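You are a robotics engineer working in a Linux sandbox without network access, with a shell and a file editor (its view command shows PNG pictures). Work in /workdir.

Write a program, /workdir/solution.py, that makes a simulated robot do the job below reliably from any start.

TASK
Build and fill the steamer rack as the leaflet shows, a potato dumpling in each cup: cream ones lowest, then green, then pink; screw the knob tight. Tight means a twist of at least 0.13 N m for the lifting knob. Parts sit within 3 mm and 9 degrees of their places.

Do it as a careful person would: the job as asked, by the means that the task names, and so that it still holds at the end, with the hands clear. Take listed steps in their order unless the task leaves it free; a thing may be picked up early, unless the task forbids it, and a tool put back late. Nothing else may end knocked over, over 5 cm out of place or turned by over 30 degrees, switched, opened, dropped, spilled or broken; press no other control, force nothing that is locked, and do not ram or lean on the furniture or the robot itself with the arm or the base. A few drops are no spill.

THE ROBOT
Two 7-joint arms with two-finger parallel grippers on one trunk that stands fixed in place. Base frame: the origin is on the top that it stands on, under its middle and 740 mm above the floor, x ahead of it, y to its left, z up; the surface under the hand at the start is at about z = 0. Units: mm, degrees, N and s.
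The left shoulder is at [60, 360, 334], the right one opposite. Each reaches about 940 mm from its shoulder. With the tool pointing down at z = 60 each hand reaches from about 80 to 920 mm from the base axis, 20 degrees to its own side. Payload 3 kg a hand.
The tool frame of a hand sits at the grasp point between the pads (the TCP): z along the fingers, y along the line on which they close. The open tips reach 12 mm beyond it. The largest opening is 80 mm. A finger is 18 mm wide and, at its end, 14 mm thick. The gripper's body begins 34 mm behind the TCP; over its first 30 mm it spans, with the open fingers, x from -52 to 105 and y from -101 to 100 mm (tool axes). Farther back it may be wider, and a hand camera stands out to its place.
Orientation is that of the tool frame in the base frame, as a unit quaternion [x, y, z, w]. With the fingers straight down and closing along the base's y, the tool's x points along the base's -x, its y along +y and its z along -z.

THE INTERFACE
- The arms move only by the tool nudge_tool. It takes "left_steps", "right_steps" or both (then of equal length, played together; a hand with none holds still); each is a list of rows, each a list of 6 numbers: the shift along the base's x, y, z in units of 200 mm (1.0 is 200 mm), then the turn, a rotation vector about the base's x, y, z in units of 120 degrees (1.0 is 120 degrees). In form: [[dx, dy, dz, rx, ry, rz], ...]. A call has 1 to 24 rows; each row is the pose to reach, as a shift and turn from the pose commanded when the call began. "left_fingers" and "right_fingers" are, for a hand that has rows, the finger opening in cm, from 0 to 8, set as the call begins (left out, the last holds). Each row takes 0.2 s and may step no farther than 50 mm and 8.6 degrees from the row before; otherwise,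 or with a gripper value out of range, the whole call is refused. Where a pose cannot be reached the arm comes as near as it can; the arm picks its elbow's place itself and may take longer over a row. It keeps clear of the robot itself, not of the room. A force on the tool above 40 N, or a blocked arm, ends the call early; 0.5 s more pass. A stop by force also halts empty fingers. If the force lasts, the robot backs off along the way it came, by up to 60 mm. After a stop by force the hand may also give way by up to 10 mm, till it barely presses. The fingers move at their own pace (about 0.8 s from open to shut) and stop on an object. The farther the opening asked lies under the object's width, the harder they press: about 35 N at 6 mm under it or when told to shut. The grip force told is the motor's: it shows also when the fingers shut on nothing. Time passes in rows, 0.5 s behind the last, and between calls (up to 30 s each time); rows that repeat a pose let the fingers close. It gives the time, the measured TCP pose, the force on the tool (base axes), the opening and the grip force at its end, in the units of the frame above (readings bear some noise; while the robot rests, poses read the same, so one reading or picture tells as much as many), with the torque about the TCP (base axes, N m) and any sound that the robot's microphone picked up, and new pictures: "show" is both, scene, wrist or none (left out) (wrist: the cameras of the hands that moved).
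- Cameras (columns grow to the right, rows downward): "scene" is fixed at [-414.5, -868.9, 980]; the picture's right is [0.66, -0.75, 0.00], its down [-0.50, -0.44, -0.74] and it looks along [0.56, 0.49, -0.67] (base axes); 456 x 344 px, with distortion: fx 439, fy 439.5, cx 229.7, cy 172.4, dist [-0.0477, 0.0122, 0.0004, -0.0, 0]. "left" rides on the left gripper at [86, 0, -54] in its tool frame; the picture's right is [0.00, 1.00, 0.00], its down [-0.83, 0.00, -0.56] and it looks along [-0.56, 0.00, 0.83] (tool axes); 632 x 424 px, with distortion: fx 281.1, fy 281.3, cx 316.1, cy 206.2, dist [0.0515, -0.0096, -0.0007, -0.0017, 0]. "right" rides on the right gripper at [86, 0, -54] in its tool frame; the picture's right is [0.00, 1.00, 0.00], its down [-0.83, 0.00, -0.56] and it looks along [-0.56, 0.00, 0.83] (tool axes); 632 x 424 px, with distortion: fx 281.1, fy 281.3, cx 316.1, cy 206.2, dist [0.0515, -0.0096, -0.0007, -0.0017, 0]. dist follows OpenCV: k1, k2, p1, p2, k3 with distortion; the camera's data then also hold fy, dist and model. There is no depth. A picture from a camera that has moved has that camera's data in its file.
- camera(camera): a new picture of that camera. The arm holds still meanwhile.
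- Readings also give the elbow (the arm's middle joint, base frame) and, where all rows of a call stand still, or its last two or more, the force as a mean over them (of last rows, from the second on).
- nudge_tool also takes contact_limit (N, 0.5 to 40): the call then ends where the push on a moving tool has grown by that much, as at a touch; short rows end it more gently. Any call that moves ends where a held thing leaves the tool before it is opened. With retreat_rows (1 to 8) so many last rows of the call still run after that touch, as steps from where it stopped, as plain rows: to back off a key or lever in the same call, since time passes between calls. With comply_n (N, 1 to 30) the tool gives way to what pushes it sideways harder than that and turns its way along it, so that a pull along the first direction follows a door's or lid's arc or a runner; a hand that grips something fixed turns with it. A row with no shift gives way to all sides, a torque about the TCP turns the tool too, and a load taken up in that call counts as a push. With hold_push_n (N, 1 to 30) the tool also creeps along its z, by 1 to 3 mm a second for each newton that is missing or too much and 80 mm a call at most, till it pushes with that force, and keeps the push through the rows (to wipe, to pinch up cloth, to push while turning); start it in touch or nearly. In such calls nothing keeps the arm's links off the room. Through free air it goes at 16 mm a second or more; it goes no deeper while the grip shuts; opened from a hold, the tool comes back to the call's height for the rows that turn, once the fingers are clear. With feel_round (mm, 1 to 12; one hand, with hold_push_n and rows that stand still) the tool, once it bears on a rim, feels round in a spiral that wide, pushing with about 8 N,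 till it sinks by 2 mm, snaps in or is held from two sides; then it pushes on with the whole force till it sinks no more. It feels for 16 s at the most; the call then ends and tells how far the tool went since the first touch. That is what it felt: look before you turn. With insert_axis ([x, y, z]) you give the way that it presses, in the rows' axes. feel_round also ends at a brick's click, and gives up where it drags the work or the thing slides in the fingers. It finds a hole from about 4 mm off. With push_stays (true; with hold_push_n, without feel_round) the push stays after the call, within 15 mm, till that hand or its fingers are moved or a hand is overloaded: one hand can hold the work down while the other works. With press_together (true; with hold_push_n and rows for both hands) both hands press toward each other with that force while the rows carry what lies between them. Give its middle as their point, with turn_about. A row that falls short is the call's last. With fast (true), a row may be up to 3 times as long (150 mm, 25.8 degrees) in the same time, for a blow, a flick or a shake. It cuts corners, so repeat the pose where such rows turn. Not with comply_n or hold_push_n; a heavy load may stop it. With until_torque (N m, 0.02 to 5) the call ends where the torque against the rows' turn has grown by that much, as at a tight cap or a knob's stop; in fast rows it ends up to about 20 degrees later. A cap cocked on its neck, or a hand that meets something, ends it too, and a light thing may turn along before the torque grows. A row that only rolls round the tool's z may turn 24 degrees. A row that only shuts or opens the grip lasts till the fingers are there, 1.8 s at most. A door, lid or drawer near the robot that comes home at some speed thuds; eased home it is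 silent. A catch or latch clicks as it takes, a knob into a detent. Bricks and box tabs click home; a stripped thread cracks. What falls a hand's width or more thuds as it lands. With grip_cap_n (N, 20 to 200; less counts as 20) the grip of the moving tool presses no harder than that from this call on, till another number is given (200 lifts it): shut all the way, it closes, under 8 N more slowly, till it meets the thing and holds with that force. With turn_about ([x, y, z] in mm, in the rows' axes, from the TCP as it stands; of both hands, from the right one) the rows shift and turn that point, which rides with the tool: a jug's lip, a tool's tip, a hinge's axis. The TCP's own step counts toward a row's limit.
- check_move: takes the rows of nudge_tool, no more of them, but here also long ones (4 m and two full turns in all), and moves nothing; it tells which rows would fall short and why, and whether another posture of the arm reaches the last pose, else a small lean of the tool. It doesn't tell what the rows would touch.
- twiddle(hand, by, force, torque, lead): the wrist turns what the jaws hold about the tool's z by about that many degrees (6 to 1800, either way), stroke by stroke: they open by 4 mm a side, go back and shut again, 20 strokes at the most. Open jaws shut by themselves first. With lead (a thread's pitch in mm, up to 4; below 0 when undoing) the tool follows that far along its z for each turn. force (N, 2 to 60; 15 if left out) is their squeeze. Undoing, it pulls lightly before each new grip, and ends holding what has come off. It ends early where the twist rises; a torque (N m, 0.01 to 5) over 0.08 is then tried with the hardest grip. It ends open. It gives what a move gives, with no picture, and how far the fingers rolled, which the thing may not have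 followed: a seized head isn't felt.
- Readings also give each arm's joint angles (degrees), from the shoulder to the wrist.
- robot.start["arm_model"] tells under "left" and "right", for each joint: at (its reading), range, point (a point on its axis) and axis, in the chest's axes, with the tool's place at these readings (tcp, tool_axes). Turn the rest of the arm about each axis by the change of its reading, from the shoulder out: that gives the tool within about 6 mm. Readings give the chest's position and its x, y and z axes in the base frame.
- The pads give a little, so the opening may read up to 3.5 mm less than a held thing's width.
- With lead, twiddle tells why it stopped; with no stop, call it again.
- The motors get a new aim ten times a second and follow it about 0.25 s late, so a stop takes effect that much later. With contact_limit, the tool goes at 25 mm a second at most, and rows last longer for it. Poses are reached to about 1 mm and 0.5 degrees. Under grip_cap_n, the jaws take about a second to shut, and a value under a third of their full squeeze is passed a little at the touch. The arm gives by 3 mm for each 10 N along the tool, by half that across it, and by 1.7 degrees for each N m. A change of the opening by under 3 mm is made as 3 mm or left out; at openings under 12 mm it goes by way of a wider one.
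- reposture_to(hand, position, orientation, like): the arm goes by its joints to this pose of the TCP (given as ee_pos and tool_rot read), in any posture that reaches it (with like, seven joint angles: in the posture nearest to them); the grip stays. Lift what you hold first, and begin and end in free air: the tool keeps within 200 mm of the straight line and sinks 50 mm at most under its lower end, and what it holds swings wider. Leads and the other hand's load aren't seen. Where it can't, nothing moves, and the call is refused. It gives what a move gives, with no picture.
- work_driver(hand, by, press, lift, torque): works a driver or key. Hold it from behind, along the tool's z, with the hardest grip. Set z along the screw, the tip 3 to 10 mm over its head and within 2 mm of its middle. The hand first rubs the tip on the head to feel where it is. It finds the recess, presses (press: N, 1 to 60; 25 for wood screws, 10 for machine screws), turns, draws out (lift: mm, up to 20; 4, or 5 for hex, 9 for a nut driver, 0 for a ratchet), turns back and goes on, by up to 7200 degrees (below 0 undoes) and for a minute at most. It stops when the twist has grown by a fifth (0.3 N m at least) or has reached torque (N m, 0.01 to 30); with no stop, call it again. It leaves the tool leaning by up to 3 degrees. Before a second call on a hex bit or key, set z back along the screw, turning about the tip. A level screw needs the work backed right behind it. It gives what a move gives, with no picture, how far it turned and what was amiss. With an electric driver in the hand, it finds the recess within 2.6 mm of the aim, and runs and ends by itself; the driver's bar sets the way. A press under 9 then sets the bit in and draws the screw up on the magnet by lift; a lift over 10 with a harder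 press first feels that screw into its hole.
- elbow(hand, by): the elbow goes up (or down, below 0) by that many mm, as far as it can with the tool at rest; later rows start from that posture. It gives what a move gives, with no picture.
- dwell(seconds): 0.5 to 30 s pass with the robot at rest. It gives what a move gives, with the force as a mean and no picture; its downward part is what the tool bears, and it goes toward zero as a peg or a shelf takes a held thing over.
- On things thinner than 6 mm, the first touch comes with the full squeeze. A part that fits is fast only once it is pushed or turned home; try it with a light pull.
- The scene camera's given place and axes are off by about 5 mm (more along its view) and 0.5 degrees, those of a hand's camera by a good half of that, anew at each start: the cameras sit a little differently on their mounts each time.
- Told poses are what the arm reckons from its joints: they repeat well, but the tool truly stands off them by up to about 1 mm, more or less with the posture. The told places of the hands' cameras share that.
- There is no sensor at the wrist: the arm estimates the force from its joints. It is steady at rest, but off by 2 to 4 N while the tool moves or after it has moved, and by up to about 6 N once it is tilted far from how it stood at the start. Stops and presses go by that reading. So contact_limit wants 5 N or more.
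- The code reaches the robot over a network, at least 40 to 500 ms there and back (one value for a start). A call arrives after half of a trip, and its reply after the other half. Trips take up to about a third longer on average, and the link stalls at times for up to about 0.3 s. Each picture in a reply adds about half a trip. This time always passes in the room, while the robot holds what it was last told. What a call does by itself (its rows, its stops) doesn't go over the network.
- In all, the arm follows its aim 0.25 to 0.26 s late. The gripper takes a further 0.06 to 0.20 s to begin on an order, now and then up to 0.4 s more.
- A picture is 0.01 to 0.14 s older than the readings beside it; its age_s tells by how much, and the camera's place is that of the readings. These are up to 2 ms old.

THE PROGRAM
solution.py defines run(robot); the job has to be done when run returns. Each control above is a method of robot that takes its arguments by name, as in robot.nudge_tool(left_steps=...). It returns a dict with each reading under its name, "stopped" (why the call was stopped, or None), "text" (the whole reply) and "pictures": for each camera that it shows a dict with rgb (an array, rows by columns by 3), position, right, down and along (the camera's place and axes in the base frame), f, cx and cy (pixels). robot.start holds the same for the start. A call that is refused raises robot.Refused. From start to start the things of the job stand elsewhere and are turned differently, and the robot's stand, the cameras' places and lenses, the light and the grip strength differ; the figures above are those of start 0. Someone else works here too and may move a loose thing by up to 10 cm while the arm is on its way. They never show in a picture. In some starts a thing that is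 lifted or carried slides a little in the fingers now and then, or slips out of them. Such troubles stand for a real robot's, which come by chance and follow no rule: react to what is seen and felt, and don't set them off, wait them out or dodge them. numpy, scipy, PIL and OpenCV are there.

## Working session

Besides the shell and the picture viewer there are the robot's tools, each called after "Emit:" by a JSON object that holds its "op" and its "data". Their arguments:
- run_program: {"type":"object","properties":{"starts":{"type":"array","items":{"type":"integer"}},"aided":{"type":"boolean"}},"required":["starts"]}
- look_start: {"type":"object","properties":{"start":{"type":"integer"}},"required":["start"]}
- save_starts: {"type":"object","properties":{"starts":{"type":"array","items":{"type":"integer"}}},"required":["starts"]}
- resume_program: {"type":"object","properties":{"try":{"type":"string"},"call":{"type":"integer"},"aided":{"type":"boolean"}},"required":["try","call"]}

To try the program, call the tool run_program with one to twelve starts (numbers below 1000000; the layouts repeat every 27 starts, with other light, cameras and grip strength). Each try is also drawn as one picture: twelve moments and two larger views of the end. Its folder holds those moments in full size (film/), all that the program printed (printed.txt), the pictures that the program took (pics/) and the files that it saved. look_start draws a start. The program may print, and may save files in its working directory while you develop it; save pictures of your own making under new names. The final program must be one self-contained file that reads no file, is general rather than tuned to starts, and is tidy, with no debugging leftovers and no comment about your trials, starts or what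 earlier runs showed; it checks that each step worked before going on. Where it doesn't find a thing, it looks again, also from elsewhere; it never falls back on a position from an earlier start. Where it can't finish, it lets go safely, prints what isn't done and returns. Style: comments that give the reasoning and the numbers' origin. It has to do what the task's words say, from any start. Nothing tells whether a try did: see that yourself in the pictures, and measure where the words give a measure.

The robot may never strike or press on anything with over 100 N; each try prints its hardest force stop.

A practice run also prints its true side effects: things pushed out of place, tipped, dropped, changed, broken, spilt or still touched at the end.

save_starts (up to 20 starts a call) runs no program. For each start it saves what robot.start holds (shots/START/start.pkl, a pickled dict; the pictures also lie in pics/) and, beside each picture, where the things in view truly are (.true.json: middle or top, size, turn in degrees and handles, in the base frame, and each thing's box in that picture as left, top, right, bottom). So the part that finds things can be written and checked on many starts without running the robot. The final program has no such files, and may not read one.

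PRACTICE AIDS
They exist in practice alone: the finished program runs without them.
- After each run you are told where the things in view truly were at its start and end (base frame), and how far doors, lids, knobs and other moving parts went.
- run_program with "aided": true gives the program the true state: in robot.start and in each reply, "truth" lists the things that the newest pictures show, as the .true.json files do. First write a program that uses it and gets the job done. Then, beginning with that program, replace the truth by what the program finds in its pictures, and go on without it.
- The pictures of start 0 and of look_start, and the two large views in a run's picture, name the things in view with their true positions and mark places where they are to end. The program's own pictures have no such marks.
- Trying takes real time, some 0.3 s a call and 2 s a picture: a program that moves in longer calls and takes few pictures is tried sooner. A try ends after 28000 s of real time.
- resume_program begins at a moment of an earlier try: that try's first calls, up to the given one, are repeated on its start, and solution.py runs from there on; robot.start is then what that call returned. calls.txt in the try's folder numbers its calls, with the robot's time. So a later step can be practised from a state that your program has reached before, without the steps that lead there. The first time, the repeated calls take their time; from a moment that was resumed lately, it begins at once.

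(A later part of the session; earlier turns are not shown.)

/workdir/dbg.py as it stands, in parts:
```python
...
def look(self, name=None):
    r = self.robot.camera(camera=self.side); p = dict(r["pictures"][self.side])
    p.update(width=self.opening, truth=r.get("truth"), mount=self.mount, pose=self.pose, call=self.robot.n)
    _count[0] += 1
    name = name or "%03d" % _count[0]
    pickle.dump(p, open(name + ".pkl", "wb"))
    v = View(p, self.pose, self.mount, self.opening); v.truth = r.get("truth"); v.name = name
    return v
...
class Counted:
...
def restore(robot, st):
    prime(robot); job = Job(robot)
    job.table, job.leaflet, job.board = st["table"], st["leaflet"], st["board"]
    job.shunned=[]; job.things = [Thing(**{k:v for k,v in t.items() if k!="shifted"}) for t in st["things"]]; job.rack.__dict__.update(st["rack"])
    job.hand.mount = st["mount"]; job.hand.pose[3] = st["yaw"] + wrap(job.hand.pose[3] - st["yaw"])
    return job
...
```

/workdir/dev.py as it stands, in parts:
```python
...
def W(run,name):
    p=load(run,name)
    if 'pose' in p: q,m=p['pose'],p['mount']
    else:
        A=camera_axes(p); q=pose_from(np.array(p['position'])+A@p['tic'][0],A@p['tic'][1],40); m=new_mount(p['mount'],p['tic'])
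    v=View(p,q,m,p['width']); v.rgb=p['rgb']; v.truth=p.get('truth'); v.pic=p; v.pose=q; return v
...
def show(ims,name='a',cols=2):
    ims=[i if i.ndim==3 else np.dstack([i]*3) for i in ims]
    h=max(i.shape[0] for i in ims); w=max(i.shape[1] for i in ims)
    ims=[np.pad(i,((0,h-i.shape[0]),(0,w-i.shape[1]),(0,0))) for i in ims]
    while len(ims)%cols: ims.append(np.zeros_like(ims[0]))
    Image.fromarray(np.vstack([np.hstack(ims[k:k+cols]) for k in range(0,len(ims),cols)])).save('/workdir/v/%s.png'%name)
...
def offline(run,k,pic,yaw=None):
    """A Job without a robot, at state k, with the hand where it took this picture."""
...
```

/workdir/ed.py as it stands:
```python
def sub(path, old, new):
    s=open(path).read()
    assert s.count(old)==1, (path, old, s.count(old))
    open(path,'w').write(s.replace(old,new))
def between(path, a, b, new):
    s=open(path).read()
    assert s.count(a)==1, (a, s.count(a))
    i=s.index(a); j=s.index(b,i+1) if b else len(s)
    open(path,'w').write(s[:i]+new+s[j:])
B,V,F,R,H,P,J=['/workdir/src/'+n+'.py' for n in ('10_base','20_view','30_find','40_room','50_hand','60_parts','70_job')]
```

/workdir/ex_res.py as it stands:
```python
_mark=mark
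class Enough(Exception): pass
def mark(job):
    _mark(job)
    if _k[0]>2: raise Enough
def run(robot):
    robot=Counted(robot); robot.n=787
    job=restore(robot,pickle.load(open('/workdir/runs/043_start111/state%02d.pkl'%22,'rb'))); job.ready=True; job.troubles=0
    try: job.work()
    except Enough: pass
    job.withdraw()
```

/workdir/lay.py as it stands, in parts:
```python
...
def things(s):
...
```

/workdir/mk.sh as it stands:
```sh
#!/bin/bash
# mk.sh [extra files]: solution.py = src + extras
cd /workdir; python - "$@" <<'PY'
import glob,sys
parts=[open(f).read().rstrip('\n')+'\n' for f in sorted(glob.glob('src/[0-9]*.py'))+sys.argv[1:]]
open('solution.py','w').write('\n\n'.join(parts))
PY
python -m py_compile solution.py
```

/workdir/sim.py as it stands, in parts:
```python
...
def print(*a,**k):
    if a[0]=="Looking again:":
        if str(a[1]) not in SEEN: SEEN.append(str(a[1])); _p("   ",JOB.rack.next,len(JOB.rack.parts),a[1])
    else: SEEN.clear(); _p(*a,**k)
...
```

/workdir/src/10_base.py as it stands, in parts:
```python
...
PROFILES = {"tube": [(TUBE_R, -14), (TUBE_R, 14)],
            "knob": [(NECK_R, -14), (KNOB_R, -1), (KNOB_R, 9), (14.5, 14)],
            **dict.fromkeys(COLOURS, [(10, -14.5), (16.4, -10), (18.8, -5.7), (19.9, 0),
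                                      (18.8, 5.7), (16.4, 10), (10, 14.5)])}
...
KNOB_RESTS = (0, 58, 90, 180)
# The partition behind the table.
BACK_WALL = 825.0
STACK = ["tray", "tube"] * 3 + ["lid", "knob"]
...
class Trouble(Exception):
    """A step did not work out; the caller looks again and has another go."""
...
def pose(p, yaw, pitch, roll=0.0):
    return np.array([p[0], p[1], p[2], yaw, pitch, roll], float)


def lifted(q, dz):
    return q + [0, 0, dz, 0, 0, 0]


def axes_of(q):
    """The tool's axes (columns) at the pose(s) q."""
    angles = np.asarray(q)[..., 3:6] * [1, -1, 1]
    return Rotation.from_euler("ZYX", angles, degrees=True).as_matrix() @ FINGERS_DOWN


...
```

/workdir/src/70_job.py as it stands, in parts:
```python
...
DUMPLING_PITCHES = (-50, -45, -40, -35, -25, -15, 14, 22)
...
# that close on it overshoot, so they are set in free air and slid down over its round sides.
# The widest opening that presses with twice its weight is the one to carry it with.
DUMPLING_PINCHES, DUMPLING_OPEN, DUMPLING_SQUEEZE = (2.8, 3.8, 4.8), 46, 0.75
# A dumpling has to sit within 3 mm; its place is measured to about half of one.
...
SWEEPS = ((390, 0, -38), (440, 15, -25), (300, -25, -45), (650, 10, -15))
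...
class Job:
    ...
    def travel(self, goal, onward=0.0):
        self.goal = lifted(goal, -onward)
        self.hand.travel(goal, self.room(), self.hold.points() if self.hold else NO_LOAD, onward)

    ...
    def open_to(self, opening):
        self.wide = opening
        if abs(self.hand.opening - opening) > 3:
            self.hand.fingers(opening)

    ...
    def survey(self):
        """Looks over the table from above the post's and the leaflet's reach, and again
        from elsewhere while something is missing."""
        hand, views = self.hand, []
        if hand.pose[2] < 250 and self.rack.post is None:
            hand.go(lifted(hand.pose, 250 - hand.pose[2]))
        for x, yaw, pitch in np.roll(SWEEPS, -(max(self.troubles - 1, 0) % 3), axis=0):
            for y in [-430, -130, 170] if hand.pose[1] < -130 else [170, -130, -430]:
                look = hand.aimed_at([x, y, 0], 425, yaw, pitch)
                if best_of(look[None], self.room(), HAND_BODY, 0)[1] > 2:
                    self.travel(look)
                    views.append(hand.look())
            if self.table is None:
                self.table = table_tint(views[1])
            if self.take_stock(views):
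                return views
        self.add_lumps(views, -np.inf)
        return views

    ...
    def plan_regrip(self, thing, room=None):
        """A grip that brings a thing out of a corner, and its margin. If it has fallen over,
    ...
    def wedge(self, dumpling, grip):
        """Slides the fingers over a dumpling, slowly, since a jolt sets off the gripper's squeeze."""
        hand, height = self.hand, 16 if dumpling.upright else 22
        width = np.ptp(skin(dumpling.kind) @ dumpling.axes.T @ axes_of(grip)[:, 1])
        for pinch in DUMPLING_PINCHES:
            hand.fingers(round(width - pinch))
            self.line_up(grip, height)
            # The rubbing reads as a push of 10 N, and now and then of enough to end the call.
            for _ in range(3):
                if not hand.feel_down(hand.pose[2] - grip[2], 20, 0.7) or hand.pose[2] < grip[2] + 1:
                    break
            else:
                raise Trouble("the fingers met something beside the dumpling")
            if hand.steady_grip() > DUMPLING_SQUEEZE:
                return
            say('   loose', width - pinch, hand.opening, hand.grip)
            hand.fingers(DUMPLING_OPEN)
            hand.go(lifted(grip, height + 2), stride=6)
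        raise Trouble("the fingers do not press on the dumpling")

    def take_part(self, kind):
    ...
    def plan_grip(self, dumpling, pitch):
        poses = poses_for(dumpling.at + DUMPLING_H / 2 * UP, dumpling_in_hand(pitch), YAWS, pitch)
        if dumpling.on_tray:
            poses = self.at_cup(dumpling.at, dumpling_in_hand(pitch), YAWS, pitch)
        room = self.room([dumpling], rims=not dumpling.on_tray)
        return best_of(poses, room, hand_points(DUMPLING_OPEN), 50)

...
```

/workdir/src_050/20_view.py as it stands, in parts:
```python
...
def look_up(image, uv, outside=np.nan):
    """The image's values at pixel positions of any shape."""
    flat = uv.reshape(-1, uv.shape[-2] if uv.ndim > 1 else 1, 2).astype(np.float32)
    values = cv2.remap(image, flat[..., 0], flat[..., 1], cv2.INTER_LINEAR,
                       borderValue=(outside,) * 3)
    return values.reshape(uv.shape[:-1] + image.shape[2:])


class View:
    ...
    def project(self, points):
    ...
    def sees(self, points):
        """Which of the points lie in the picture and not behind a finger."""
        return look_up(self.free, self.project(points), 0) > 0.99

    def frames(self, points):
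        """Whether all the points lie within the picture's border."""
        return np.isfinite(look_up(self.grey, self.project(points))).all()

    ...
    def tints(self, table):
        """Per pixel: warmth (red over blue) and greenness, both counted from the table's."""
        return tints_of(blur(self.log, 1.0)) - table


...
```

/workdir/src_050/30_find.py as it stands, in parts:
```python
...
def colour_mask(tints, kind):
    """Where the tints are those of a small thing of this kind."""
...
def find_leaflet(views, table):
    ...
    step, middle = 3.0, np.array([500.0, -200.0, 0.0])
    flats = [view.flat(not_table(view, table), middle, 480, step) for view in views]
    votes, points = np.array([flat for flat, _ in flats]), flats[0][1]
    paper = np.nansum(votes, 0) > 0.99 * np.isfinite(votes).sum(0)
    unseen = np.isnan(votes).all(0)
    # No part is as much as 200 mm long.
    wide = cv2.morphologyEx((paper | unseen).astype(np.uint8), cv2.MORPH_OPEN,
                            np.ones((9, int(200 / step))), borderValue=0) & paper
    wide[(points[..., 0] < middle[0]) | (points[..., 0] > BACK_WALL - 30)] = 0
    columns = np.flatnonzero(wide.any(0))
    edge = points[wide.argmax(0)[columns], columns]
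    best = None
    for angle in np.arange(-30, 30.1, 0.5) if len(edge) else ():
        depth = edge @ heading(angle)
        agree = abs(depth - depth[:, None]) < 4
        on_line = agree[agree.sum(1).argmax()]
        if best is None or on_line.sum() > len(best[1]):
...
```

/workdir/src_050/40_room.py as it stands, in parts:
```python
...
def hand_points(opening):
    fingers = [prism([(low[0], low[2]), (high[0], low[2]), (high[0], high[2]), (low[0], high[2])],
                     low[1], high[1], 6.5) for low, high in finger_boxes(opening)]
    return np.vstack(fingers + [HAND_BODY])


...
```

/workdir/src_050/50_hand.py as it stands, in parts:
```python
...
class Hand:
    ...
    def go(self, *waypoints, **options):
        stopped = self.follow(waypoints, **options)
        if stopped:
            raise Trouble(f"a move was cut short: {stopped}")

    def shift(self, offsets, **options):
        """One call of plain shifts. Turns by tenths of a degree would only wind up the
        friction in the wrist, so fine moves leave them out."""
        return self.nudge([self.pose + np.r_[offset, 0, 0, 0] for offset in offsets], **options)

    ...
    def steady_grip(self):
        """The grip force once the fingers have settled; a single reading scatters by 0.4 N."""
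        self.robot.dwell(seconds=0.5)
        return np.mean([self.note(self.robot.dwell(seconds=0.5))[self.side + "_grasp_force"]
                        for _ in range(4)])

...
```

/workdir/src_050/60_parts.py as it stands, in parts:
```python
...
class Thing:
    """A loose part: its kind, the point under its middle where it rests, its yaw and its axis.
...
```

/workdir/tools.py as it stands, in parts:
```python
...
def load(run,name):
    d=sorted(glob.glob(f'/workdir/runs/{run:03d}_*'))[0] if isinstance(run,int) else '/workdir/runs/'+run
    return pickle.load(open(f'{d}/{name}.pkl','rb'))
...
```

```bash
cd /workdir; sed -n 741,1040p src/70_job.py; cat dbg.py | head -120
```

```text
        A dumpling stays upright if both poses have the same pitch. The cups on the robot's
        side and the dumplings near its shoulder allow few pitches, so all are matched up."""
        rack, dumplings = self.rack, self.loose(colour)
        # One that lies astray on the tray is in the way, and so goes first.
        dumplings = [d for d in dumplings if d.on_tray][:1] or dumplings
        room = self.room(dumplings if len(dumplings) == 1 else (), rims=False)
        grips = {(dumpling, pitch): self.plan_grip(dumpling, pitch)
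                 for dumpling in dumplings for pitch in DUMPLING_PITCHES}
        cups, plans = sorted(set(range(4)) - rack.filled), {}
        cups = [cup for cup in cups if apart(rack.cups()[cup], dumplings[0].at) < 10] or cups
        for cup in cups:
            places = {pitch: best_of(self.at_cup(rack.cups()[cup], dumpling_in_hand(pitch), YAWS, pitch),
                                     room, hand_points(DUMPLING_OPEN), OVER_POST - rack.floor - 20)
                      for pitch in DUMPLING_PITCHES}
            for dumpling in dumplings:
                options = [(min(here, there, 7) + (here + there) / 20 - abs(lean - pitch) / 4
                            - abs(pitch + 25) / 60 - abs(place[3] - grip[3]) / 300, grip, place)
                           for lean, (place, there) in places.items()
                           for (other, pitch), (grip, here) in grips.items()
                           if other is dumpling and min(here, there) > 1 and abs(lean - pitch) < 30]
                plans[cup, dumpling] = max(options, key=lambda o: o[0], default=(-50, None, None))
        count = min(len(cups), len(dumplings))
        matches = [list(zip(order, chosen)) for order in permutations(cups, count)
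                   for chosen in combinations(dumplings, count)]
        match = max(matches, key=lambda pairs: sum(-np.exp(-plans[pair][0] / 3) for pair in pairs))
        # The easiest goes first: that makes room round the others.
        cup, dumpling = max(match, key=lambda pair: plans[pair][0])
        say('   margins', np.array([plans[p][0] for p in match]))
        return cup, dumpling, *plans[cup, dumpling][1:]

    def plan_grip(self, dumpling, pitch):
        poses = poses_for(dumpling.at + DUMPLING_H / 2 * UP, dumpling_in_hand(pitch), YAWS, pitch)
        if dumpling.on_tray:
            poses = self.at_cup(dumpling.at, dumpling_in_hand(pitch), YAWS, pitch)
        room = self.room([dumpling], rims=not dumpling.on_tray)
        return best_of(poses, room, hand_points(DUMPLING_OPEN), 50)

    def find_cup(self, view, cup):
        """The cup's middle as seen from here; a turn of the hand shifts it by a mm or two."""
        rack = self.rack
        for centre in cup_centres(find_dots(view, at_height(rack.post, rack.floor), np.eye(3))):
            if apart(centre, rack.cups()[cup]) < 5:
                say('   dots', centre - rack.cups()[cup])
                return at_height(centre, rack.floor)
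        say('   NO DOTS')
        if apart(self.find_rack(view), rack.post) > 5:
            raise Trouble("the rack has been moved")
        return rack.cups()[cup]

    def at_cup(self, middle, held, yaws, pitch):
        """Poses with this point of the tool's frame over a cup's middle and the fingertips
        just above its rim; a dumpling falls the last 3 mm."""
        poses = poses_for(middle, held, yaws, pitch)
        poses[:, 2] = self.rack.floor + CUP_TOP + finger_depth(pitch) + 1.2
        return poses

    def sits_well(self, cup):
        """Whether the dumpling lies in the middle of this cup's rim, seen from straight above."""
        rack, middle = self.rack, self.rack.cups()[cup]
        self.travel(self.eye_at(at_height(middle, 310), -34))
        view = self.hand.look()
        rim, _ = fit_rings(view, middle + CUP_TOP * UP, (CUP_BORE, CUP_R), 4)
        at = fit_dumpling(view, view.tints(self.table), middle + (DOT_Z + DUMPLING_H / 2) * UP, rack.colour)
        say('   in cup', cup, rim - middle, _, None if at is None else apart(at, rim), view.name)
        return (3.0 if at is None else apart(at, rim)) < WELL_PLACED + 0.2 * self.retakes

    def count_cups(self, view):
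        """Notes which cups of the top tray are well filled. Its other dumplings count as loose,
        and so are taken up and set down anew; one that fell may have knocked its neighbours."""
        rack = self.rack
        floors = dict(enumerate(rack.cups() + DOT_Z * UP))
        taken = {cup for cup, at in floors.items()
                 if colour_share(view, self.table, at + DUMPLING_H / 2 * UP, rack.colour) > 0.6}
        if len(rack.filled) == 4 and not taken:
            raise Trouble("something covers the cups")
        rack.filled &= taken
        astray = [floors[cup] for cup in taken - rack.filled]
        astray += [at for colour, at in find_dumplings(view, self.table, rack.floor + DOT_Z)
                   if colour == rack.colour and apart(at, rack.post) < TRAY_R
                   and all(apart(at, floors[cup]) > 25 for cup in taken)]
        say('   cups', taken, rack.filled, astray)
        self.things = [thing for thing in self.things if not thing.on_tray]
        self.things += [Thing(rack.colour, at, axis=UP if self.doubt(at) else None) for at in astray]
        for cup in [cup for cup in sorted(rack.filled) if not self.sits_well(cup)]:
            rack.filled.remove(cup)
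            self.things.append(Thing(rack.colour, floors[cup]))
            self.retakes += 1

    def set_in_cup(self, cup, place):
        hand, rack, colour = self.hand, self.rack, self.hold.thing.kind
        self.travel(lifted(place, OVER_POST - place[2]), OVER_POST - place[2])
        view = hand.look()
        self.check_hold(view)
        middle = self.find_cup(view, cup)
        hand.go(lifted(place, 30), stride=20)
        hand.raise_elbow()
        # With cup and dumpling in one close picture, the camera's errors cancel.
        view = hand.look()
        self.check_hold(view)
        middle = fit_cup(view, middle, rack.yaw + rack.twist)
        place = self.at_cup(middle, self.hold.middle, [place[3]], place[4])[0]
        hand.go(lifted(place, 11), stride=7)
        hand.centre(TCP, place[:3] + 7 * UP, 0.5)
        hand.shift(np.outer([0.3, 0.6, 0.9, 1, 1, 1], (place[2] - hand.pose[2]) * UP))
        self.let_go()
        hand.go(lifted(hand.pose, 40), stride=15)
        view = hand.look()
        at = fit_dumpling(view, view.tints(self.table), middle + (DOT_Z + DUMPLING_H / 2) * UP, colour)
        say('   placed', None if at is None else spin(place[3]).T @ (at - middle))
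        if at is None:
            raise Trouble("the dumpling is not in its cup")
        rack.filled.add(cup)

    def add_dumpling(self, colour):
        rack = self.rack
        cup, dumpling, grip, place = self.plan_dumpling(colour)
        say('   plan', cup, dumpling.at, grip, place)
        if grip is None:
            return self.free(dumpling) if rack.stands_well(1) else self.stand_rack()
        self.take(dumpling, self.hover(dumpling, lambda: self.plan_grip(dumpling, grip[4])))
        self.check_hold(self.hand.look())
        self.set_in_cup(cup, place)
        if len(rack.filled) == 4:
            self.count_cups(self.look_down_on_rack())

    # ------------------------------------------------------------ the knob

    def look_at_knob(self):
        """The knob's gap, seen from 30 degrees above the level so that its head hides nothing."""
        self.travel(self.eye_at(at_height(self.rack.post, POST_SHOULDER), 26, 170))
        return knob_gap(self.hand.look(), self.rack.post)

    def find_lid(self, view):
        """The middle of the lid on the rack, which has to be where it was."""
        middle, clearness = fit_rings(view, at_height(self.rack.post, LID_RIM), (LID_R,), 12)
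        say('   lid', middle - self.rack.post, clearness)
        if clearness < 1.3 or apart(middle, self.rack.post) > 5:
            raise Trouble("the rack has been moved")
        return at_height(middle, 0)

    def add_knob(self):
        """Sets the knob on the stud, which enters it by 7 mm before the thread begins.
        It is let go halfway, since from in the thread it would jolt the dumplings."""
        hand, top = self.hand, at_height(self.rack.post, POST_TOP)

        def entered():
            return POST_TOP - hand.point(self.hold.at)[2]

        self.take_part("knob")
        self.travel(best_of(self.hold.poses(top + 20 * UP, np.arange(0, 360, 10.0)), self.room(),
                            HAND_BODY, 20)[0], 28)
        view = hand.look()
        self.check_hold(view)
        self.find_lid(view)
        hand.go(lifted(hand.pose, -14), stride=5, contact_limit=10)
        hand.centre(self.hold.at, top + 3 * UP, 0.4)
        hand.feel_down(4.3 - entered())
        say('   knob', hand.point(self.hold.at) - self.rack.post)
        if entered() < 2.5:
            hand.nudge([hand.pose] * 3, hold_push_n=6, feel_round=4)
            say('   felt', hand.point(self.hold.at) - self.rack.post)
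        if entered() < 2.5:
            raise Trouble("the knob does not go over the stud")
        self.let_go()
        self.rack.parts.append("knob")

    def tighten(self):
        """Screws the knob down, with the hand's axis on the post's so as not to drag the rack."""
        hand, rack = self.hand, self.rack
        gap = self.look_at_knob()
        if gap is None:
            rack.parts.remove("knob")
            raise Trouble("the knob is not on the stud")
        yaw = bearing(rack.post - SHOULDER) + 30
        self.open_to(GRIPS["knob"][0])
        self.travel(pose(at_height(rack.post, POST_TOP + KNOB_H + 20), yaw, 0), 40)
        for twist in TWISTS:
            rack.post = self.find_lid(hand.look())
            grip = at_height(rack.post, KNOB_SEAT + max(gap, 0) + 20)
            hand.go(pose(grip, yaw, 0), stride=12, contact_limit=10)
            hand.centre(TCP, grip, 0.4)
            reply = hand.note(self.robot.twiddle(hand=hand.side, by=1000, force=20, torque=twist,
                                                 lead=THREAD_PITCH))
            say('   twiddled', hand.pose - np.r_[rack.post, 0, 0, 0], reply["stopped"], reply["fingers rolled"], reply["strokes"])
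            gap -= reply["fingers rolled"] / 360 * THREAD_PITCH
            stop = reply["stopped"] or ""
            if stop:
                break
        if "twist" in stop and gap < 1.5:
            reply = hand.note(self.robot.twiddle(hand=hand.side, by=20, force=20, torque=LAST_TWIST))
            say('   last', reply["stopped"], reply["fingers rolled"], reply["strokes"])
        gap = self.look_at_knob()
        if "twist" not in stop or gap is None or gap > 1.5:
            raise Trouble("the knob has not come tight on its seat")
        rack.tight = True

    # ------------------------------------------------------------ the whole

    def prepare(self):
        # The left hand starts over the work; it is not needed and waits out of the way.
        self.left.go(pose([380, 480, 500], 0, 0))
        views = self.survey()
        self.calibrate()
        for view in views:
            view.remount(self.hand.mount)
        self.take_stock(views)
        self.find_post()
        self.ready = True

    def step(self):
        rack, kind = self.rack, self.rack.next
        self.hand.unwind(self.room())
        for thing in [t for t in self.things if t.axis is None or t.kind == kind == "knob"]:
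            # What stays missing may lie under something, and come to light later.
            if not self.inspect(thing) and self.unseen(thing.kind) > 0 and self.doubt(thing.at) < 2:
                raise Trouble(f"the {name_of(thing.kind)} is not where it seemed to be")
        # Once begun, the rack is moved only if it stands far off or the work does not get on.
        leeway = 1.5 if rack.parts and self.troubles < 2 else 1
        if kind in ("tray", "tube", *COLOURS) and not rack.stands_well(leeway):
            self.stand_rack()
        elif awkward := self.awkward_thing():
            self.free(awkward)
        elif kind in COLOURS:
            self.add_dumpling(kind)
        elif kind == "knob":
            self.add_knob()
        elif kind == "twist":
            self.tighten()
        else:
            self.add_part(kind)

    def free_hand(self):
        """Sets down what the hand still holds; a part that is round the post would jam
        if pulled, and is left to slide down."""
        if self.hold and not self.threaded and self.still_holds():
            self.set_aside()
        self.let_go()

    def recover(self):
        """Frees the hand and looks at everything anew."""
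        rack = self.rack
        self.shunned += [] if self.goal is None else [self.goal]
        self.hand.unfold(self.room())
        self.rack_in_doubt = True
        self.free_hand()
        view = self.look_down_on_rack()
        self.rack_in_doubt = False
        if "knob" not in rack.parts:
            self.find_post()
        # A part that left the fingers over the post may have found its seat all the same.
        if rack.next in STACK and self.is_seated(rack.next):
            rack.parts.append(rack.next)
        elif rack.parts and "lid" not in rack.parts:
            self.count_cups(view)
        self.survey()

    def work(self):
        """Does step after step, 22 if all goes well; gives up after twelve troubles with one."""
        setbacks = []
        for _ in range(100):
            stage = len(self.rack.parts), len(self.rack.filled)
            if self.rack.next is None or setbacks.count(stage) >= 12:
                return
            try:
                if not self.ready:
                    self.prepare()
                elif self.troubles:
                    self.recover()
                self.goal = None
                mark(self)
                if self.rack.next:
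                    self.step()
                self.troubles = 0
            except (Trouble, self.robot.Refused) as trouble:
                print("Looking again:", trouble)
                mark(self)
                self.troubles += 1
                setbacks.append(stage)

    def withdraw(self):
        hand = self.hand
        try:
            self.free_hand()
            if self.rack.post is not None:
                self.travel(self.eye_at(at_height(self.rack.post, 420), -20))
        except (Trouble, self.robot.Refused):
            # What is still held is lowered till it rests on something.
            for _ in range(10 if self.hold else 0):
                if hand.shift(np.outer(range(1, 21), -2 * UP), contact_limit=6):
                    break
            self.let_go()
            hand.follow([lifted(hand.pose, 100)])


def run(robot):
    job = Job(robot)
    job.work()
    job.withdraw()
    if job.rack.next:
        print("Not done: the leaflet's steps from the", name_of(job.rack.next), "on.")

# ---- development only
import pickle
_print=print
def log(*a): _print(*a, file=open("log.txt","a"))
def print(*a): log(*a); _print(*[str(np.round(x,1) if isinstance(x,(float,np.ndarray)) else x)[:90] for x in a])
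np.set_printoptions(suppress=True, precision=2, linewidth=200)
_look = Hand.look
_count = [0]
def look(self, name=None):
    r = self.robot.camera(camera=self.side); p = dict(r["pictures"][self.side])
    p.update(width=self.opening, truth=r.get("truth"), mount=self.mount, pose=self.pose, call=self.robot.n)
    _count[0] += 1
    name = name or "%03d" % _count[0]
    pickle.dump(p, open(name + ".pkl", "wb"))
    v = View(p, self.pose, self.mount, self.opening); v.truth = r.get("truth"); v.name = name
    return v
Hand.look = look
def sh(H, tag): print(tag, H.pose, "F", H.force, "w", H.opening, H.grip)
def truth(v, k): return [t for t in v.truth if k in t["name"]]
def tr(v, *ks):
    for k in ks:
        for t in truth(v, k): print("     T", t["name"], t["centre"], t["yaw"], t["tilt"])
def prime(robot):
    s = dict(robot.dwell(seconds=0.5)); p = robot.camera(camera="right")["pictures"]["right"]
    s["pictures"] = dict(right=p, left=p); robot.start = s
class Counted:
    def __init__(s, robot): s._r = robot; s.n = 0; s.t = 0; s.start = robot.start; s.Refused = robot.Refused
    def __getattr__(s, k):
        f = getattr(s._r, k)
        def g(**a):
            s.n += 1; r = f(**a)
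            if isinstance(r, dict) and k != "check_move":
                x = {q: v for q, v in r.items() if not q.startswith(("left", "right", "chest", "stopped in", "stops so", "hardest")) and q not in ("t", "taken", "text", "pictures", "truth", "fingers rolled", "strokes") and v is not None}
                if x and not (list(x) == ["stopped"] and "contact_limit" in a and "force" in x["stopped"]): log("  !", s.n, k, r.get("t"), str(x)[:260])
                if "t" in r: s.t = r["t"]
                if "right_elbow" in r:
                    s.last = r
                    open("arm.txt", "a").write(" ".join("%.3f" % v for v in [s.n, s.t, *r["right_ee_pos"], *r["right_tool_rot"], *r["right_joint angles"], *r["right_elbow"], r["right_width"], r["right_grasp_force"], *r["right_wrist_force"]]) + "\n")
            elif k == "check_move" and "fall short" in r["text"]: open("refused.txt", "a").write("%d %s\n" % (s.n, r["text"][:700].replace("\n", " ")))
            return r
        return g
def keep(job, k, n):
    import copy
    st = dict(table=job.table, leaflet=job.leaflet, board=job.board, things=[t.__dict__ for t in job.things], rack=job.rack.__dict__, mount=job.hand.mount, yaw=job.hand.pose[3])
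    pickle.dump(st, open("state%02d.pkl" % k, "wb"))
def restore(robot, st):
    prime(robot); job = Job(robot)
    job.table, job.leaflet, job.board = st["table"], st["leaflet"], st["board"]
    job.shunned=[]; job.things = [Thing(**{k:v for k,v in t.items() if k!="shifted"}) for t in st["things"]]; job.rack.__dict__.update(st["rack"])
    job.hand.mount = st["mount"]; job.hand.pose[3] = st["yaw"] + wrap(job.hand.pose[3] - st["yaw"])
    return job
def say(*a): log(*[np.round(x,2) if isinstance(x,(float,np.floating)) else {k:round(float(v),1) for k,v in x.items()} if isinstance(x,dict) else x for x in a])
import time
_k=[0]
def mark(job):
    keep(job,_k[0],0); log('#',_k[0],job.rack.next,'call',job.robot.n,'pic',_count[0],'t',job.robot.t,'cpu',int(time.process_time())); _k[0]+=1
_run=run
def run(robot): _run(Counted(robot))
```

```bash
cd /workdir; cat dev.py | head -70; ls -d */ | tail -20; ./lg.sh runs/063_start161 150 2>/dev/null | tail -40; cat lg.sh res.sh
```

```text
import glob, pickle, os, sys
from tools import load, save, plane
exec(''.join(open(f).read() for f in sorted(glob.glob('/workdir/src/[0-9]*.py'))))
np.set_printoptions(suppress=True,precision=2,linewidth=170)
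def camera_axes(p): return Rotation.from_matrix(np.column_stack([p["right"], p["down"], p["along"]])).as_matrix()
def new_mount(m,tic):
    return np.r_[tic[1].T@(m[:3]-tic[0]),Rotation.from_matrix(tic[1].T@turned(m[3:])).as_rotvec(degrees=True)]
R7=['007_start%d'%s for s in (29,34,39,44,49)]
def u8(a,lo,hi): return (np.clip((np.nan_to_num(a)-lo)/(hi-lo),0,1)*255).astype(np.uint8)
def W(run,name):
    p=load(run,name)
    if 'pose' in p: q,m=p['pose'],p['mount']
    else:
        A=camera_axes(p); q=pose_from(np.array(p['position'])+A@p['tic'][0],A@p['tic'][1],40); m=new_mount(p['mount'],p['tic'])
    v=View(p,q,m,p['width']); v.rgb=p['rgb']; v.truth=p.get('truth'); v.pic=p; v.pose=q; return v
from PIL import Image
def show(ims,name='a',cols=2):
    ims=[i if i.ndim==3 else np.dstack([i]*3) for i in ims]
    h=max(i.shape[0] for i in ims); w=max(i.shape[1] for i in ims)
    ims=[np.pad(i,((0,h-i.shape[0]),(0,w-i.shape[1]),(0,0))) for i in ims]
    while len(ims)%cols: ims.append(np.zeros_like(ims[0]))
    Image.fromarray(np.vstack([np.hstack(ims[k:k+cols]) for k in range(0,len(ims),cols)])).save('/workdir/v/%s.png'%name)
def crop(v,p,half=60,z=3):
    c=v.project(p); M=np.array([[z,0,-z*(c[0]-half)],[0,z,-z*(c[1]-half)]],float)
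    return cv2.warpAffine(v.rgb,M,(2*half*z,2*half*z),flags=cv2.INTER_CUBIC)
say=print
def offline(run,k,pic,yaw=None):
    """A Job without a robot, at state k, with the hand where it took this picture."""
    st=pickle.load(open('/workdir/runs/%s/state%02d.pkl'%(run,k),'rb')); job=Job.__new__(Job)
    job.table,job.leaflet,job.board=st['table'],st['leaflet'],st['board']; job.shunned=[]; job.rack_in_doubt=False; job.hold=None
    job.things=[Thing(**{k:v for k,v in t.items() if k!="shifted"}) for t in st['things']]; job.rack=Rack(); job.rack.__dict__.update(st['rack'])
    h=job.hand=Hand.__new__(Hand); h.mount=new_mount(st['mount'],st['tic']) if 'tic' in st else st['mount']; v=W(run,pic)
    h.pose=pose_from(v.tcp,v.tool_axes,st['yaw'] if yaw is None else yaw); h.opening=v.pic['width']
    return job
__pycache__/
pics/
runs/
shots/
src/
src_032/
src_036/
src_044/
src_050/
src_mid/
start0/
v/
#!/bin/bash
# lg.sh RUN [width]: condensed log
f=runs/$1/log.txt; [ -f $f ] || f=runs/$1/printed.txt
grep -v "{'taken'\|{\"right joints\|{\"left joints" $f | sed "s/; the commanded pose.*//; s/  */ /g" | cut -c1-${2:-150}
#!/bin/bash
# res.sh RUN K TROUBLES STEPS CALL [extra]: dev build that resumes at state K of RUN and does so many marks
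cd /workdir; cat > ex_res.py <<EOT
_mark=mark
class Enough(Exception): pass
def mark(job):
    _mark(job)
    if _k[0]>$4: raise Enough
def run(robot):
    robot=Counted(robot); robot.n=$5
    job=restore(robot,pickle.load(open('/workdir/runs/$1/state%02d.pkl'%$2,'rb'))); job.ready=True; job.troubles=$3
    try: job.work()
    except Enough: pass
    job.withdraw()
EOT
./mk.sh dbg.py $6 ex_res.py
```

```bash
cd /workdir; ./lg.sh 063_start161 150 | grep -n "#\|Looking\|lumps\|inspected" | sed -n 20,60p; cat > t89.py <<'EOF'
from dev import *
import glob
run='063_start161'
for f in sorted(glob.glob('runs/%s/[0-9]*.pkl'%run)):
    n=f.split('/')[-1][:3]; v=W(run,n)
    p=np.array([826,-507,15.])
    if v.frames(p[None]) and v.tcp[0]>500 and int(n)<260: print(n,v.pose,v.project(p),v.sees(p[None]))
EOF
python3 t89.py | head -30
```

```text
72:# 8 cream call 285 pic 64 t 456.9 cpu 71
83:# 9 cream call 311 pic 69 t 501.3 cpu 77
94:# 10 cream call 336 pic 74 t 542.2 cpu 82
110:# 11 tray call 376 pic 84 t 597.6 cpu 87
124:# 12 tube call 426 pic 94 t 665.6 cpu 91
141:# 13 green call 450 pic 100 t 708.7 cpu 96
152:# 14 green call 476 pic 105 t 752.7 cpu 102
163:# 15 green call 504 pic 110 t 797.5 cpu 108
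174:# 16 green call 531 pic 115 t 841.3 cpu 113
190:# 17 tray call 572 pic 125 t 894.1 cpu 117
204:# 18 tube call 620 pic 135 t 955.2 cpu 120
221:# 19 pink call 650 pic 141 t 999.9 cpu 122
232:# 20 pink call 678 pic 146 t 1042.6 cpu 126
243:# 21 pink call 703 pic 151 t 1080.7 cpu 130
250:Looking again: the pink dumpling is not in the fingers as it was
251:# 22 pink call 721 pic 154 t 1110.1 cpu 132
256: lumps knob 0.8 1.0 [ 496. -398. 0.]
257: lumps pink 0.8
258: lumps knob 0.8 1.0 [ 498. -400. 0.]
259: lumps pink 0.8
260: lumps knob 0.8 1.0 [ 498. -400. 0.]
261: lumps pink 0.8
262: lumps knob 0.8 1.0 [ 498. -400. 0.]
263: lumps pink 0.8
264: lumps pink -inf
265:# 23 pink call 775 pic 172 t 1186.9 cpu 178
266: inspected knob [ 498.48 -399.56 13.73] [ 0.48 0.44 -2.27] 0.0 3.01 173 174 175
277:# 24 pink call 810 pic 180 t 1259.4 cpu 184
278:Looking again: no loose pink dumpling is in sight
279:# 25 pink call 810 pic 180 t 1259.4 cpu 184
285: lumps knob 0.8 1.0 [ 496. -400. 0.]
286: lumps pink 0.8
287: lumps knob 0.8 1.0 [ 496. -400. 0.]
288: lumps pink 0.8
289: lumps knob 0.8 1.0 [ 496. -400. 0.]
290: lumps pink 0.8
291: lumps knob 0.8 1.0 [ 498. -400. 0.]
292: lumps pink 0.8
293: lumps pink -inf
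294:# 26 pink call 865 pic 198 t 1337.4 cpu 230
295: inspected knob [ 498.39 -399.6 13.85] [ 0.39 0.4 -2.15] 0.0 3.02 199 200 201
171 [ 586.1  -144.9   326.      9.95  -14.88    0.03] [ 51.42 276.31] [ True]
172 [ 584.6  -444.6   326.8     9.95  -14.88    0.03] [250.95 302.01] [False]
197 [ 585.5  -144.8   326.4     9.81  -14.9    -0.22] [ 53.81 276.28] [ True]
198 [ 585.2  -444.4   326.1     9.95  -14.88    0.03] [250.77 301.96] [False]
219 [ 585.3  -444.    326.6    10.02  -15.16   -0.4 ] [251.56 302.43] [False]
220 [ 585.1  -144.7   325.7    10.1   -14.97    0.29] [ 48.79 277.71] [ True]
237 [ 585.5  -144.7   326.6     9.82  -15.11   -0.09] [ 52.7  277.53] [ True]
238 [ 584.9  -444.7   326.1     9.97  -14.64    0.12] [250.7  301.18] [False]
```

```bash
cd /workdir; cat > t90.py <<'EOF'
from dev import *
run='063_start161'
ims=[]
for n in ('171','172'):
    v=W(run,n); im=v.rgb.copy()
    for x,c in ((825,(255,0,0)),(850,(0,255,0))):
        for y in range(-800,300,40):
            u=v.project(np.array([x,y,0.])); cv2.circle(im,tuple(u.astype(int)),1,c,-1)
    ims.append(cv2.resize(im,None,fx=1.5,fy=1.5,interpolation=cv2.INTER_CUBIC))
show(ims,cols=1)
EOF
python3 t90.py
```

```text
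(no output)
```

View /workdir/v/a.png

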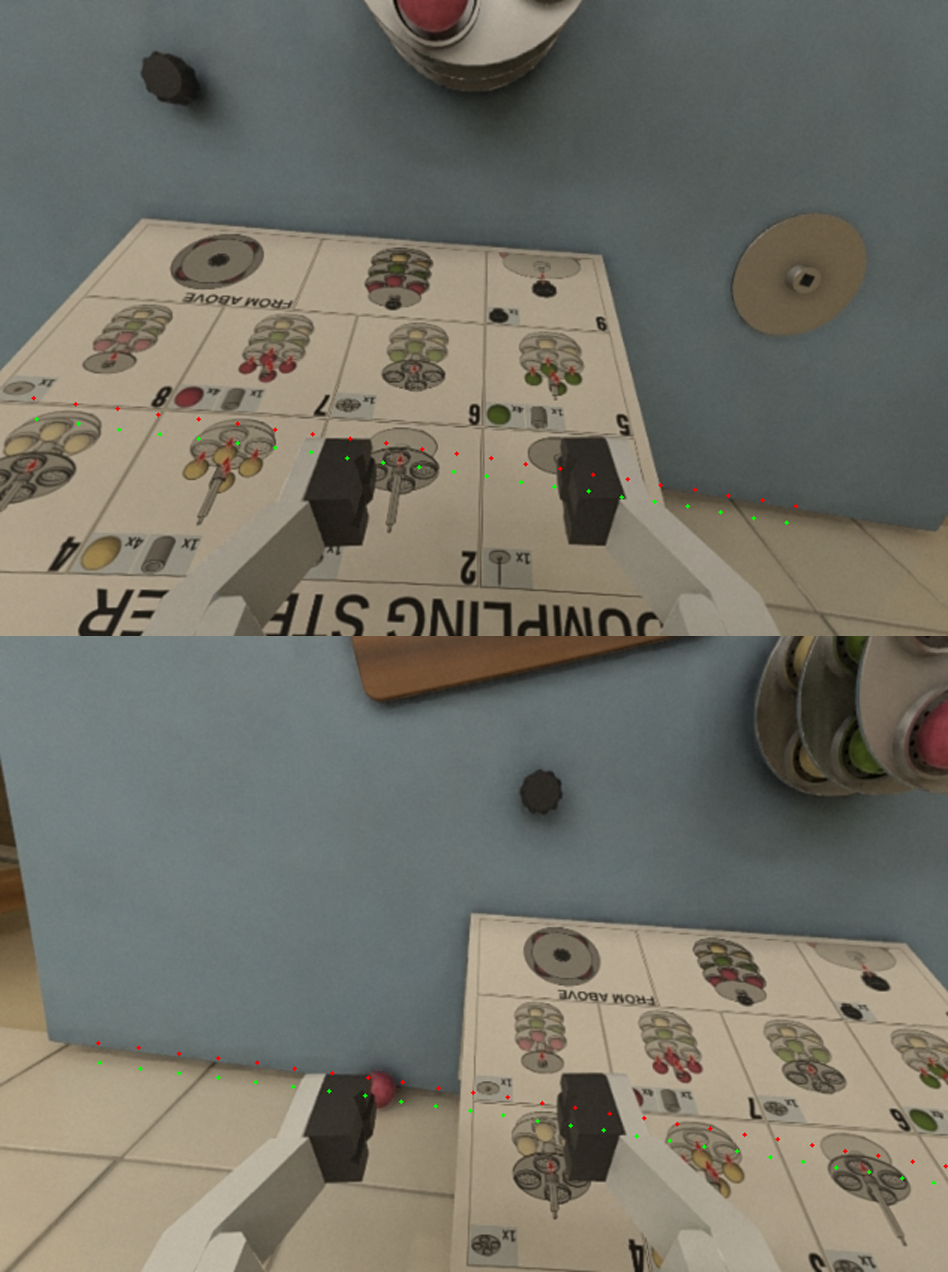

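```bash
cd /workdir; cat > ex30.py <<'EOF'
def run(robot):
    robot=Counted(robot); robot.n=810
    job=restore(robot,pickle.load(open('/workdir/runs/063_start161/state25.pkl','rb'))); job.ready=True
    hand=job.hand
    job.open_to(30)
    for y,z in ((-640,120),(-640,50)):
        job.travel(pose([770,y,z],0,30))
        hand.look()
        for k in range(3):
            s=hand.shift(np.outer(np.arange(1,21),[2,0,0]),contact_limit=6)
            tip=(hand_points(hand.opening)@axes_of(hand.pose).T+hand.pose[:3])[:,0].max()
            print(s,hand.pose,tip,hand.force)
            if s: break
        hand.look()
        hand.go(pose([770,y,z],0,30))
    job.travel(pose([720,-520,150],0,30)); hand.look()
EOF
./mk.sh dbg.py ex30.py
```

```text
(no output)
```

Emit:
{"op": "resume_program", "data": {"try": "063_start161", "call": 810, "aided": true}}

```text
start 161: the program ran to its end; ended at 1297 s after 24 calls; force stops 0; side effects: none; picture: runs/064_start161/film.png
truly, at the start (base frame, mm): steamer foot middle [329.0, -200.0, 94.0], turned -90.0 degrees; plain dumpling middle [272.0, -580.0, 25.0], turned -70.0 degrees; plain dumpling middle [408.0, -531.0, 25.0], turned -70.0 degrees; plain dumpling middle [340.0, -555.0, 25.0], turned -70.0 degrees; plain dumpling middle [226.0, -453.0, 25.0], turned -70.0 degrees; steamer tray middle [275.0, -20.0, 9.0], turned -82.0 degrees; spacer tube middle [197.0, -139.0, 14.0], turned -77.0 degrees; spinach dumpling middle [384.0, -467.0, 25.0], turned -70.0 degrees; spinach dumpling middle [337.0, -339.0, 25.0], turned -70.0 degrees; spinach dumpling middle [249.0, -517.0, 25.0], turned -70.0 degrees; spinach dumpling middle [317.0, -492.0, 25.0], turned -70.0 degrees; steamer tray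 middle [460.0, -10.0, 9.0], turned -104.0 degrees; spacer tube middle [230.0, -189.0, 14.0], turned -83.0 degrees; beet dumpling middle [293.0, -428.0, 25.0], turned -70.0 degrees; beet dumpling middle [361.0, -403.0, 25.0], turned -70.0 degrees; beet dumpling middle [202.0, -389.0, 25.0], turned -70.0 degrees
truly, at the end (base frame, mm): steamer foot middle [388.0, -178.0, 94.0], turned -61.0 degrees; plain dumpling middle [401.0, -133.0, 42.0], turned -20.0 degrees; plain dumpling middle [342.0, -166.0, 42.0], turned 52.0 degrees; steamer tray middle [388.0, -179.0, 33.0], turned -151.0 degrees; spinach dumpling middle [400.0, -134.0, 88.0], turned -44.0 degrees; spinach dumpling middle [343.0, -166.0, 88.0], turned 22.0 degrees; steamer tray middle [387.0, -179.0, 79.0], turned -151.0 degrees; spacer tube middle [388.0, -178.0, 148.0], turned -141.0 degrees; beet dumpling middle [374.0, -224.0, 134.0], turned -65.0 degrees; beet dumpling middle [826.0, -507.0, 15.0], turned -17.0 degrees; beet dumpling middle [401.0, -132.0, 134.0], turned 1.0 degrees; beet dumpling middle [433.0, -192.0, 133.0], turned -26.0 degrees; steamer tray middle [388.0, -178.0, 125.0], turned -61.0 degrees; drip cover middle [565.0, 168.0, 7.0], turned -96.0 degrees; lifting knob middle [498.0, -400.0, 14.0], turned -92.0 degrees; steamer leaflet middle [691.0, -222.0, 133.0], turned -84.0 degrees
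None [ 810.3 -640.6  120.3    0.    29.8   -0.1] 833.6 [0.6 0.3 0. ]
stopped in row 11 (right hand): the force on the tool changed by as much as was asked; the [ 828.  -640.5  120.6    0.    29.9   -0.1] 851.1 [ 0.6  0.  -0.6]
None [ 809.8 -639.4   49.6   -0.1   30.3   -0.1] 832.6 [-0.2 -0.2 -1.5]
stopped in row 11 (right hand): the force on the tool changed by as much as was asked; the [ 828.3 -640.2   49.9    0.    30.3   -0.1] 851.0 [-0.1  0.2 -1.9]
```

```bash
cd /workdir; cp -r src src_064; cat > e1.py <<'EOF'
from ed import *
sub(B,'''# The partition behind the table.
BACK_WALL = 825.0''','''# The table ends at x = 830, and the partition behind it stands at 850, give or take 4.
BACK_WALL = 846.0''')
sub(F,"points[..., 0] > BACK_WALL - 30","points[..., 0] > BACK_WALL - 50")
sub(J,'''        for x, yaw, pitch in np.roll(SWEEPS, -(max(self.troubles - 1, 0) % 3), axis=0):
            for y in [-430, -130, 170] if hand.pose[1] < -130 else [170, -130, -430]:
''','''        # Repeated surveys start with another sweep and stand aside, so that other spots are hidden.
        ys = np.array([-430, -130, 170]) - 90 * (self.troubles // 2 % 2)
        for x, yaw, pitch in np.roll(SWEEPS, -(max(self.troubles - 1, 0) % 3), axis=0):
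            for y in ys if hand.pose[1] < ys[1] else ys[::-1]:
''')
sub(J,'''        for pinch in DUMPLING_PINCHES:
            hand.fingers''','''        pinches = DUMPLING_PINCHES if self.troubles else DUMPLING_PINCHES[:-1]
        for pinch in pinches:
            hand.fingers''')
sub(J,'''            if hand.steady_grip() > DUMPLING_SQUEEZE:
                return
''','''            if pinch == pinches[-1] or hand.steady_grip() > DUMPLING_SQUEEZE:
                return
''')
sub(J,'''            hand.go(lifted(grip, height + 2), stride=6)
        raise Trouble("the fingers do not press on the dumpling")
''','''            hand.go(lifted(grip, height + 2), stride=6)
''')
sub(J,'''# The widest opening that presses with twice its weight is the one to carry it with.
''','''# The widest opening that presses with twice its weight is the one to carry it with; the
# narrowest comes near a dent, and is kept for when something has gone wrong.
''')
EOF
python3 e1.py; cat > t91.py <<'EOF'
from dev import *
run='063_start161'
job=offline(run,25,'180')
for p in ([826,-507,0],[826,-600,0],[800,-507,0],[826,150,0],[826,-700,0]):
    t=Thing('pink',np.array(p,float)); job.things.append(t)
    print(p,'regrip',job.plan_regrip(t), [ (pi,round(job.plan_grip(t,pi)[1],1)) for pi in DUMPLING_PITCHES]); job.things.remove(t)
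v=W(run,'172'); T=v.tints(job.table)
for p in ([850,-650,40],[850,-600,100],[850,-700,-10]):
    t=look_up(T,v.project(np.array(p,float))); print(t,[k for k in PROFILES if colour_mask(t,k)])
EOF
python3 t91.py
```

```text
[826, -507, 0] regrip (array([ 825.41, -507.16,   21.49,   15.  ,   35.  ,    0.  ]), np.float64(-26.134486242537434)) [(-50, np.float64(-54.6)), (-45, np.float64(-57.1)), (-40, np.float64(-32.3)), (-35, np.float64(-32.1)), (-25, np.float64(-46.2)), (-15, np.float64(-55.9)), (14, np.float64(-29.1)), (22, np.float64(-26.9))]
[826, -600, 0] regrip (array([ 825.38, -600.  ,   21.49,    0.  ,   35.  ,    0.  ]), np.float64(-3.6368671214193142)) [(-50, np.float64(-34.1)), (-45, np.float64(-8.3)), (-40, np.float64(-17.6)), (-35, np.float64(-26.9)), (-25, np.float64(-43.7)), (-15, np.float64(-55.9)), (14, np.float64(-20.3)), (22, np.float64(-12.3))]
[800, -507, 0] regrip (array([ 799.47, -507.31,   21.49,   30.  ,   35.  ,    0.  ]), np.float64(-18.379793496098927)) [(-50, np.float64(-28.6)), (-45, np.float64(-31.1)), (-40, np.float64(-33.5)), (-35, np.float64(-33.5)), (-25, np.float64(-33.0)), (-15, np.float64(-37.6)), (14, np.float64(-25.8)), (22, np.float64(-19.5))]
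[826, 150, 0] regrip (array([825.69, 149.47,  21.49,  60.  ,  35.  ,   0.  ]), np.float64(-99.0)) [(-50, np.float64(-99.0)), (-45, np.float64(-99.0)), (-40, np.float64(-99.0)), (-35, np.float64(-99.0)), (-25, np.float64(-99.0)), (-15, np.float64(-99.0)), (14, np.float64(-99.0)), (22, np.float64(-99.0))]
[826, -700, 0] regrip (array([ 825.38, -700.  ,   21.49,    0.  ,   35.  ,    0.  ]), np.float64(3.257095969750935)) [(-50, np.float64(0.4)), (-45, np.float64(-9.1)), (-40, np.float64(-18.6)), (-35, np.float64(-26.9)), (-25, np.float64(-43.7)), (-15, np.float64(-55.9)), (14, np.float64(-20.3)), (22, np.float64(-12.3))]
[ 0.3  -0.01] ['tube', 'knob']
[ 0.22 -0.02] ['tube', 'knob']
[0.37 0.  ] ['tube', 'knob']
```

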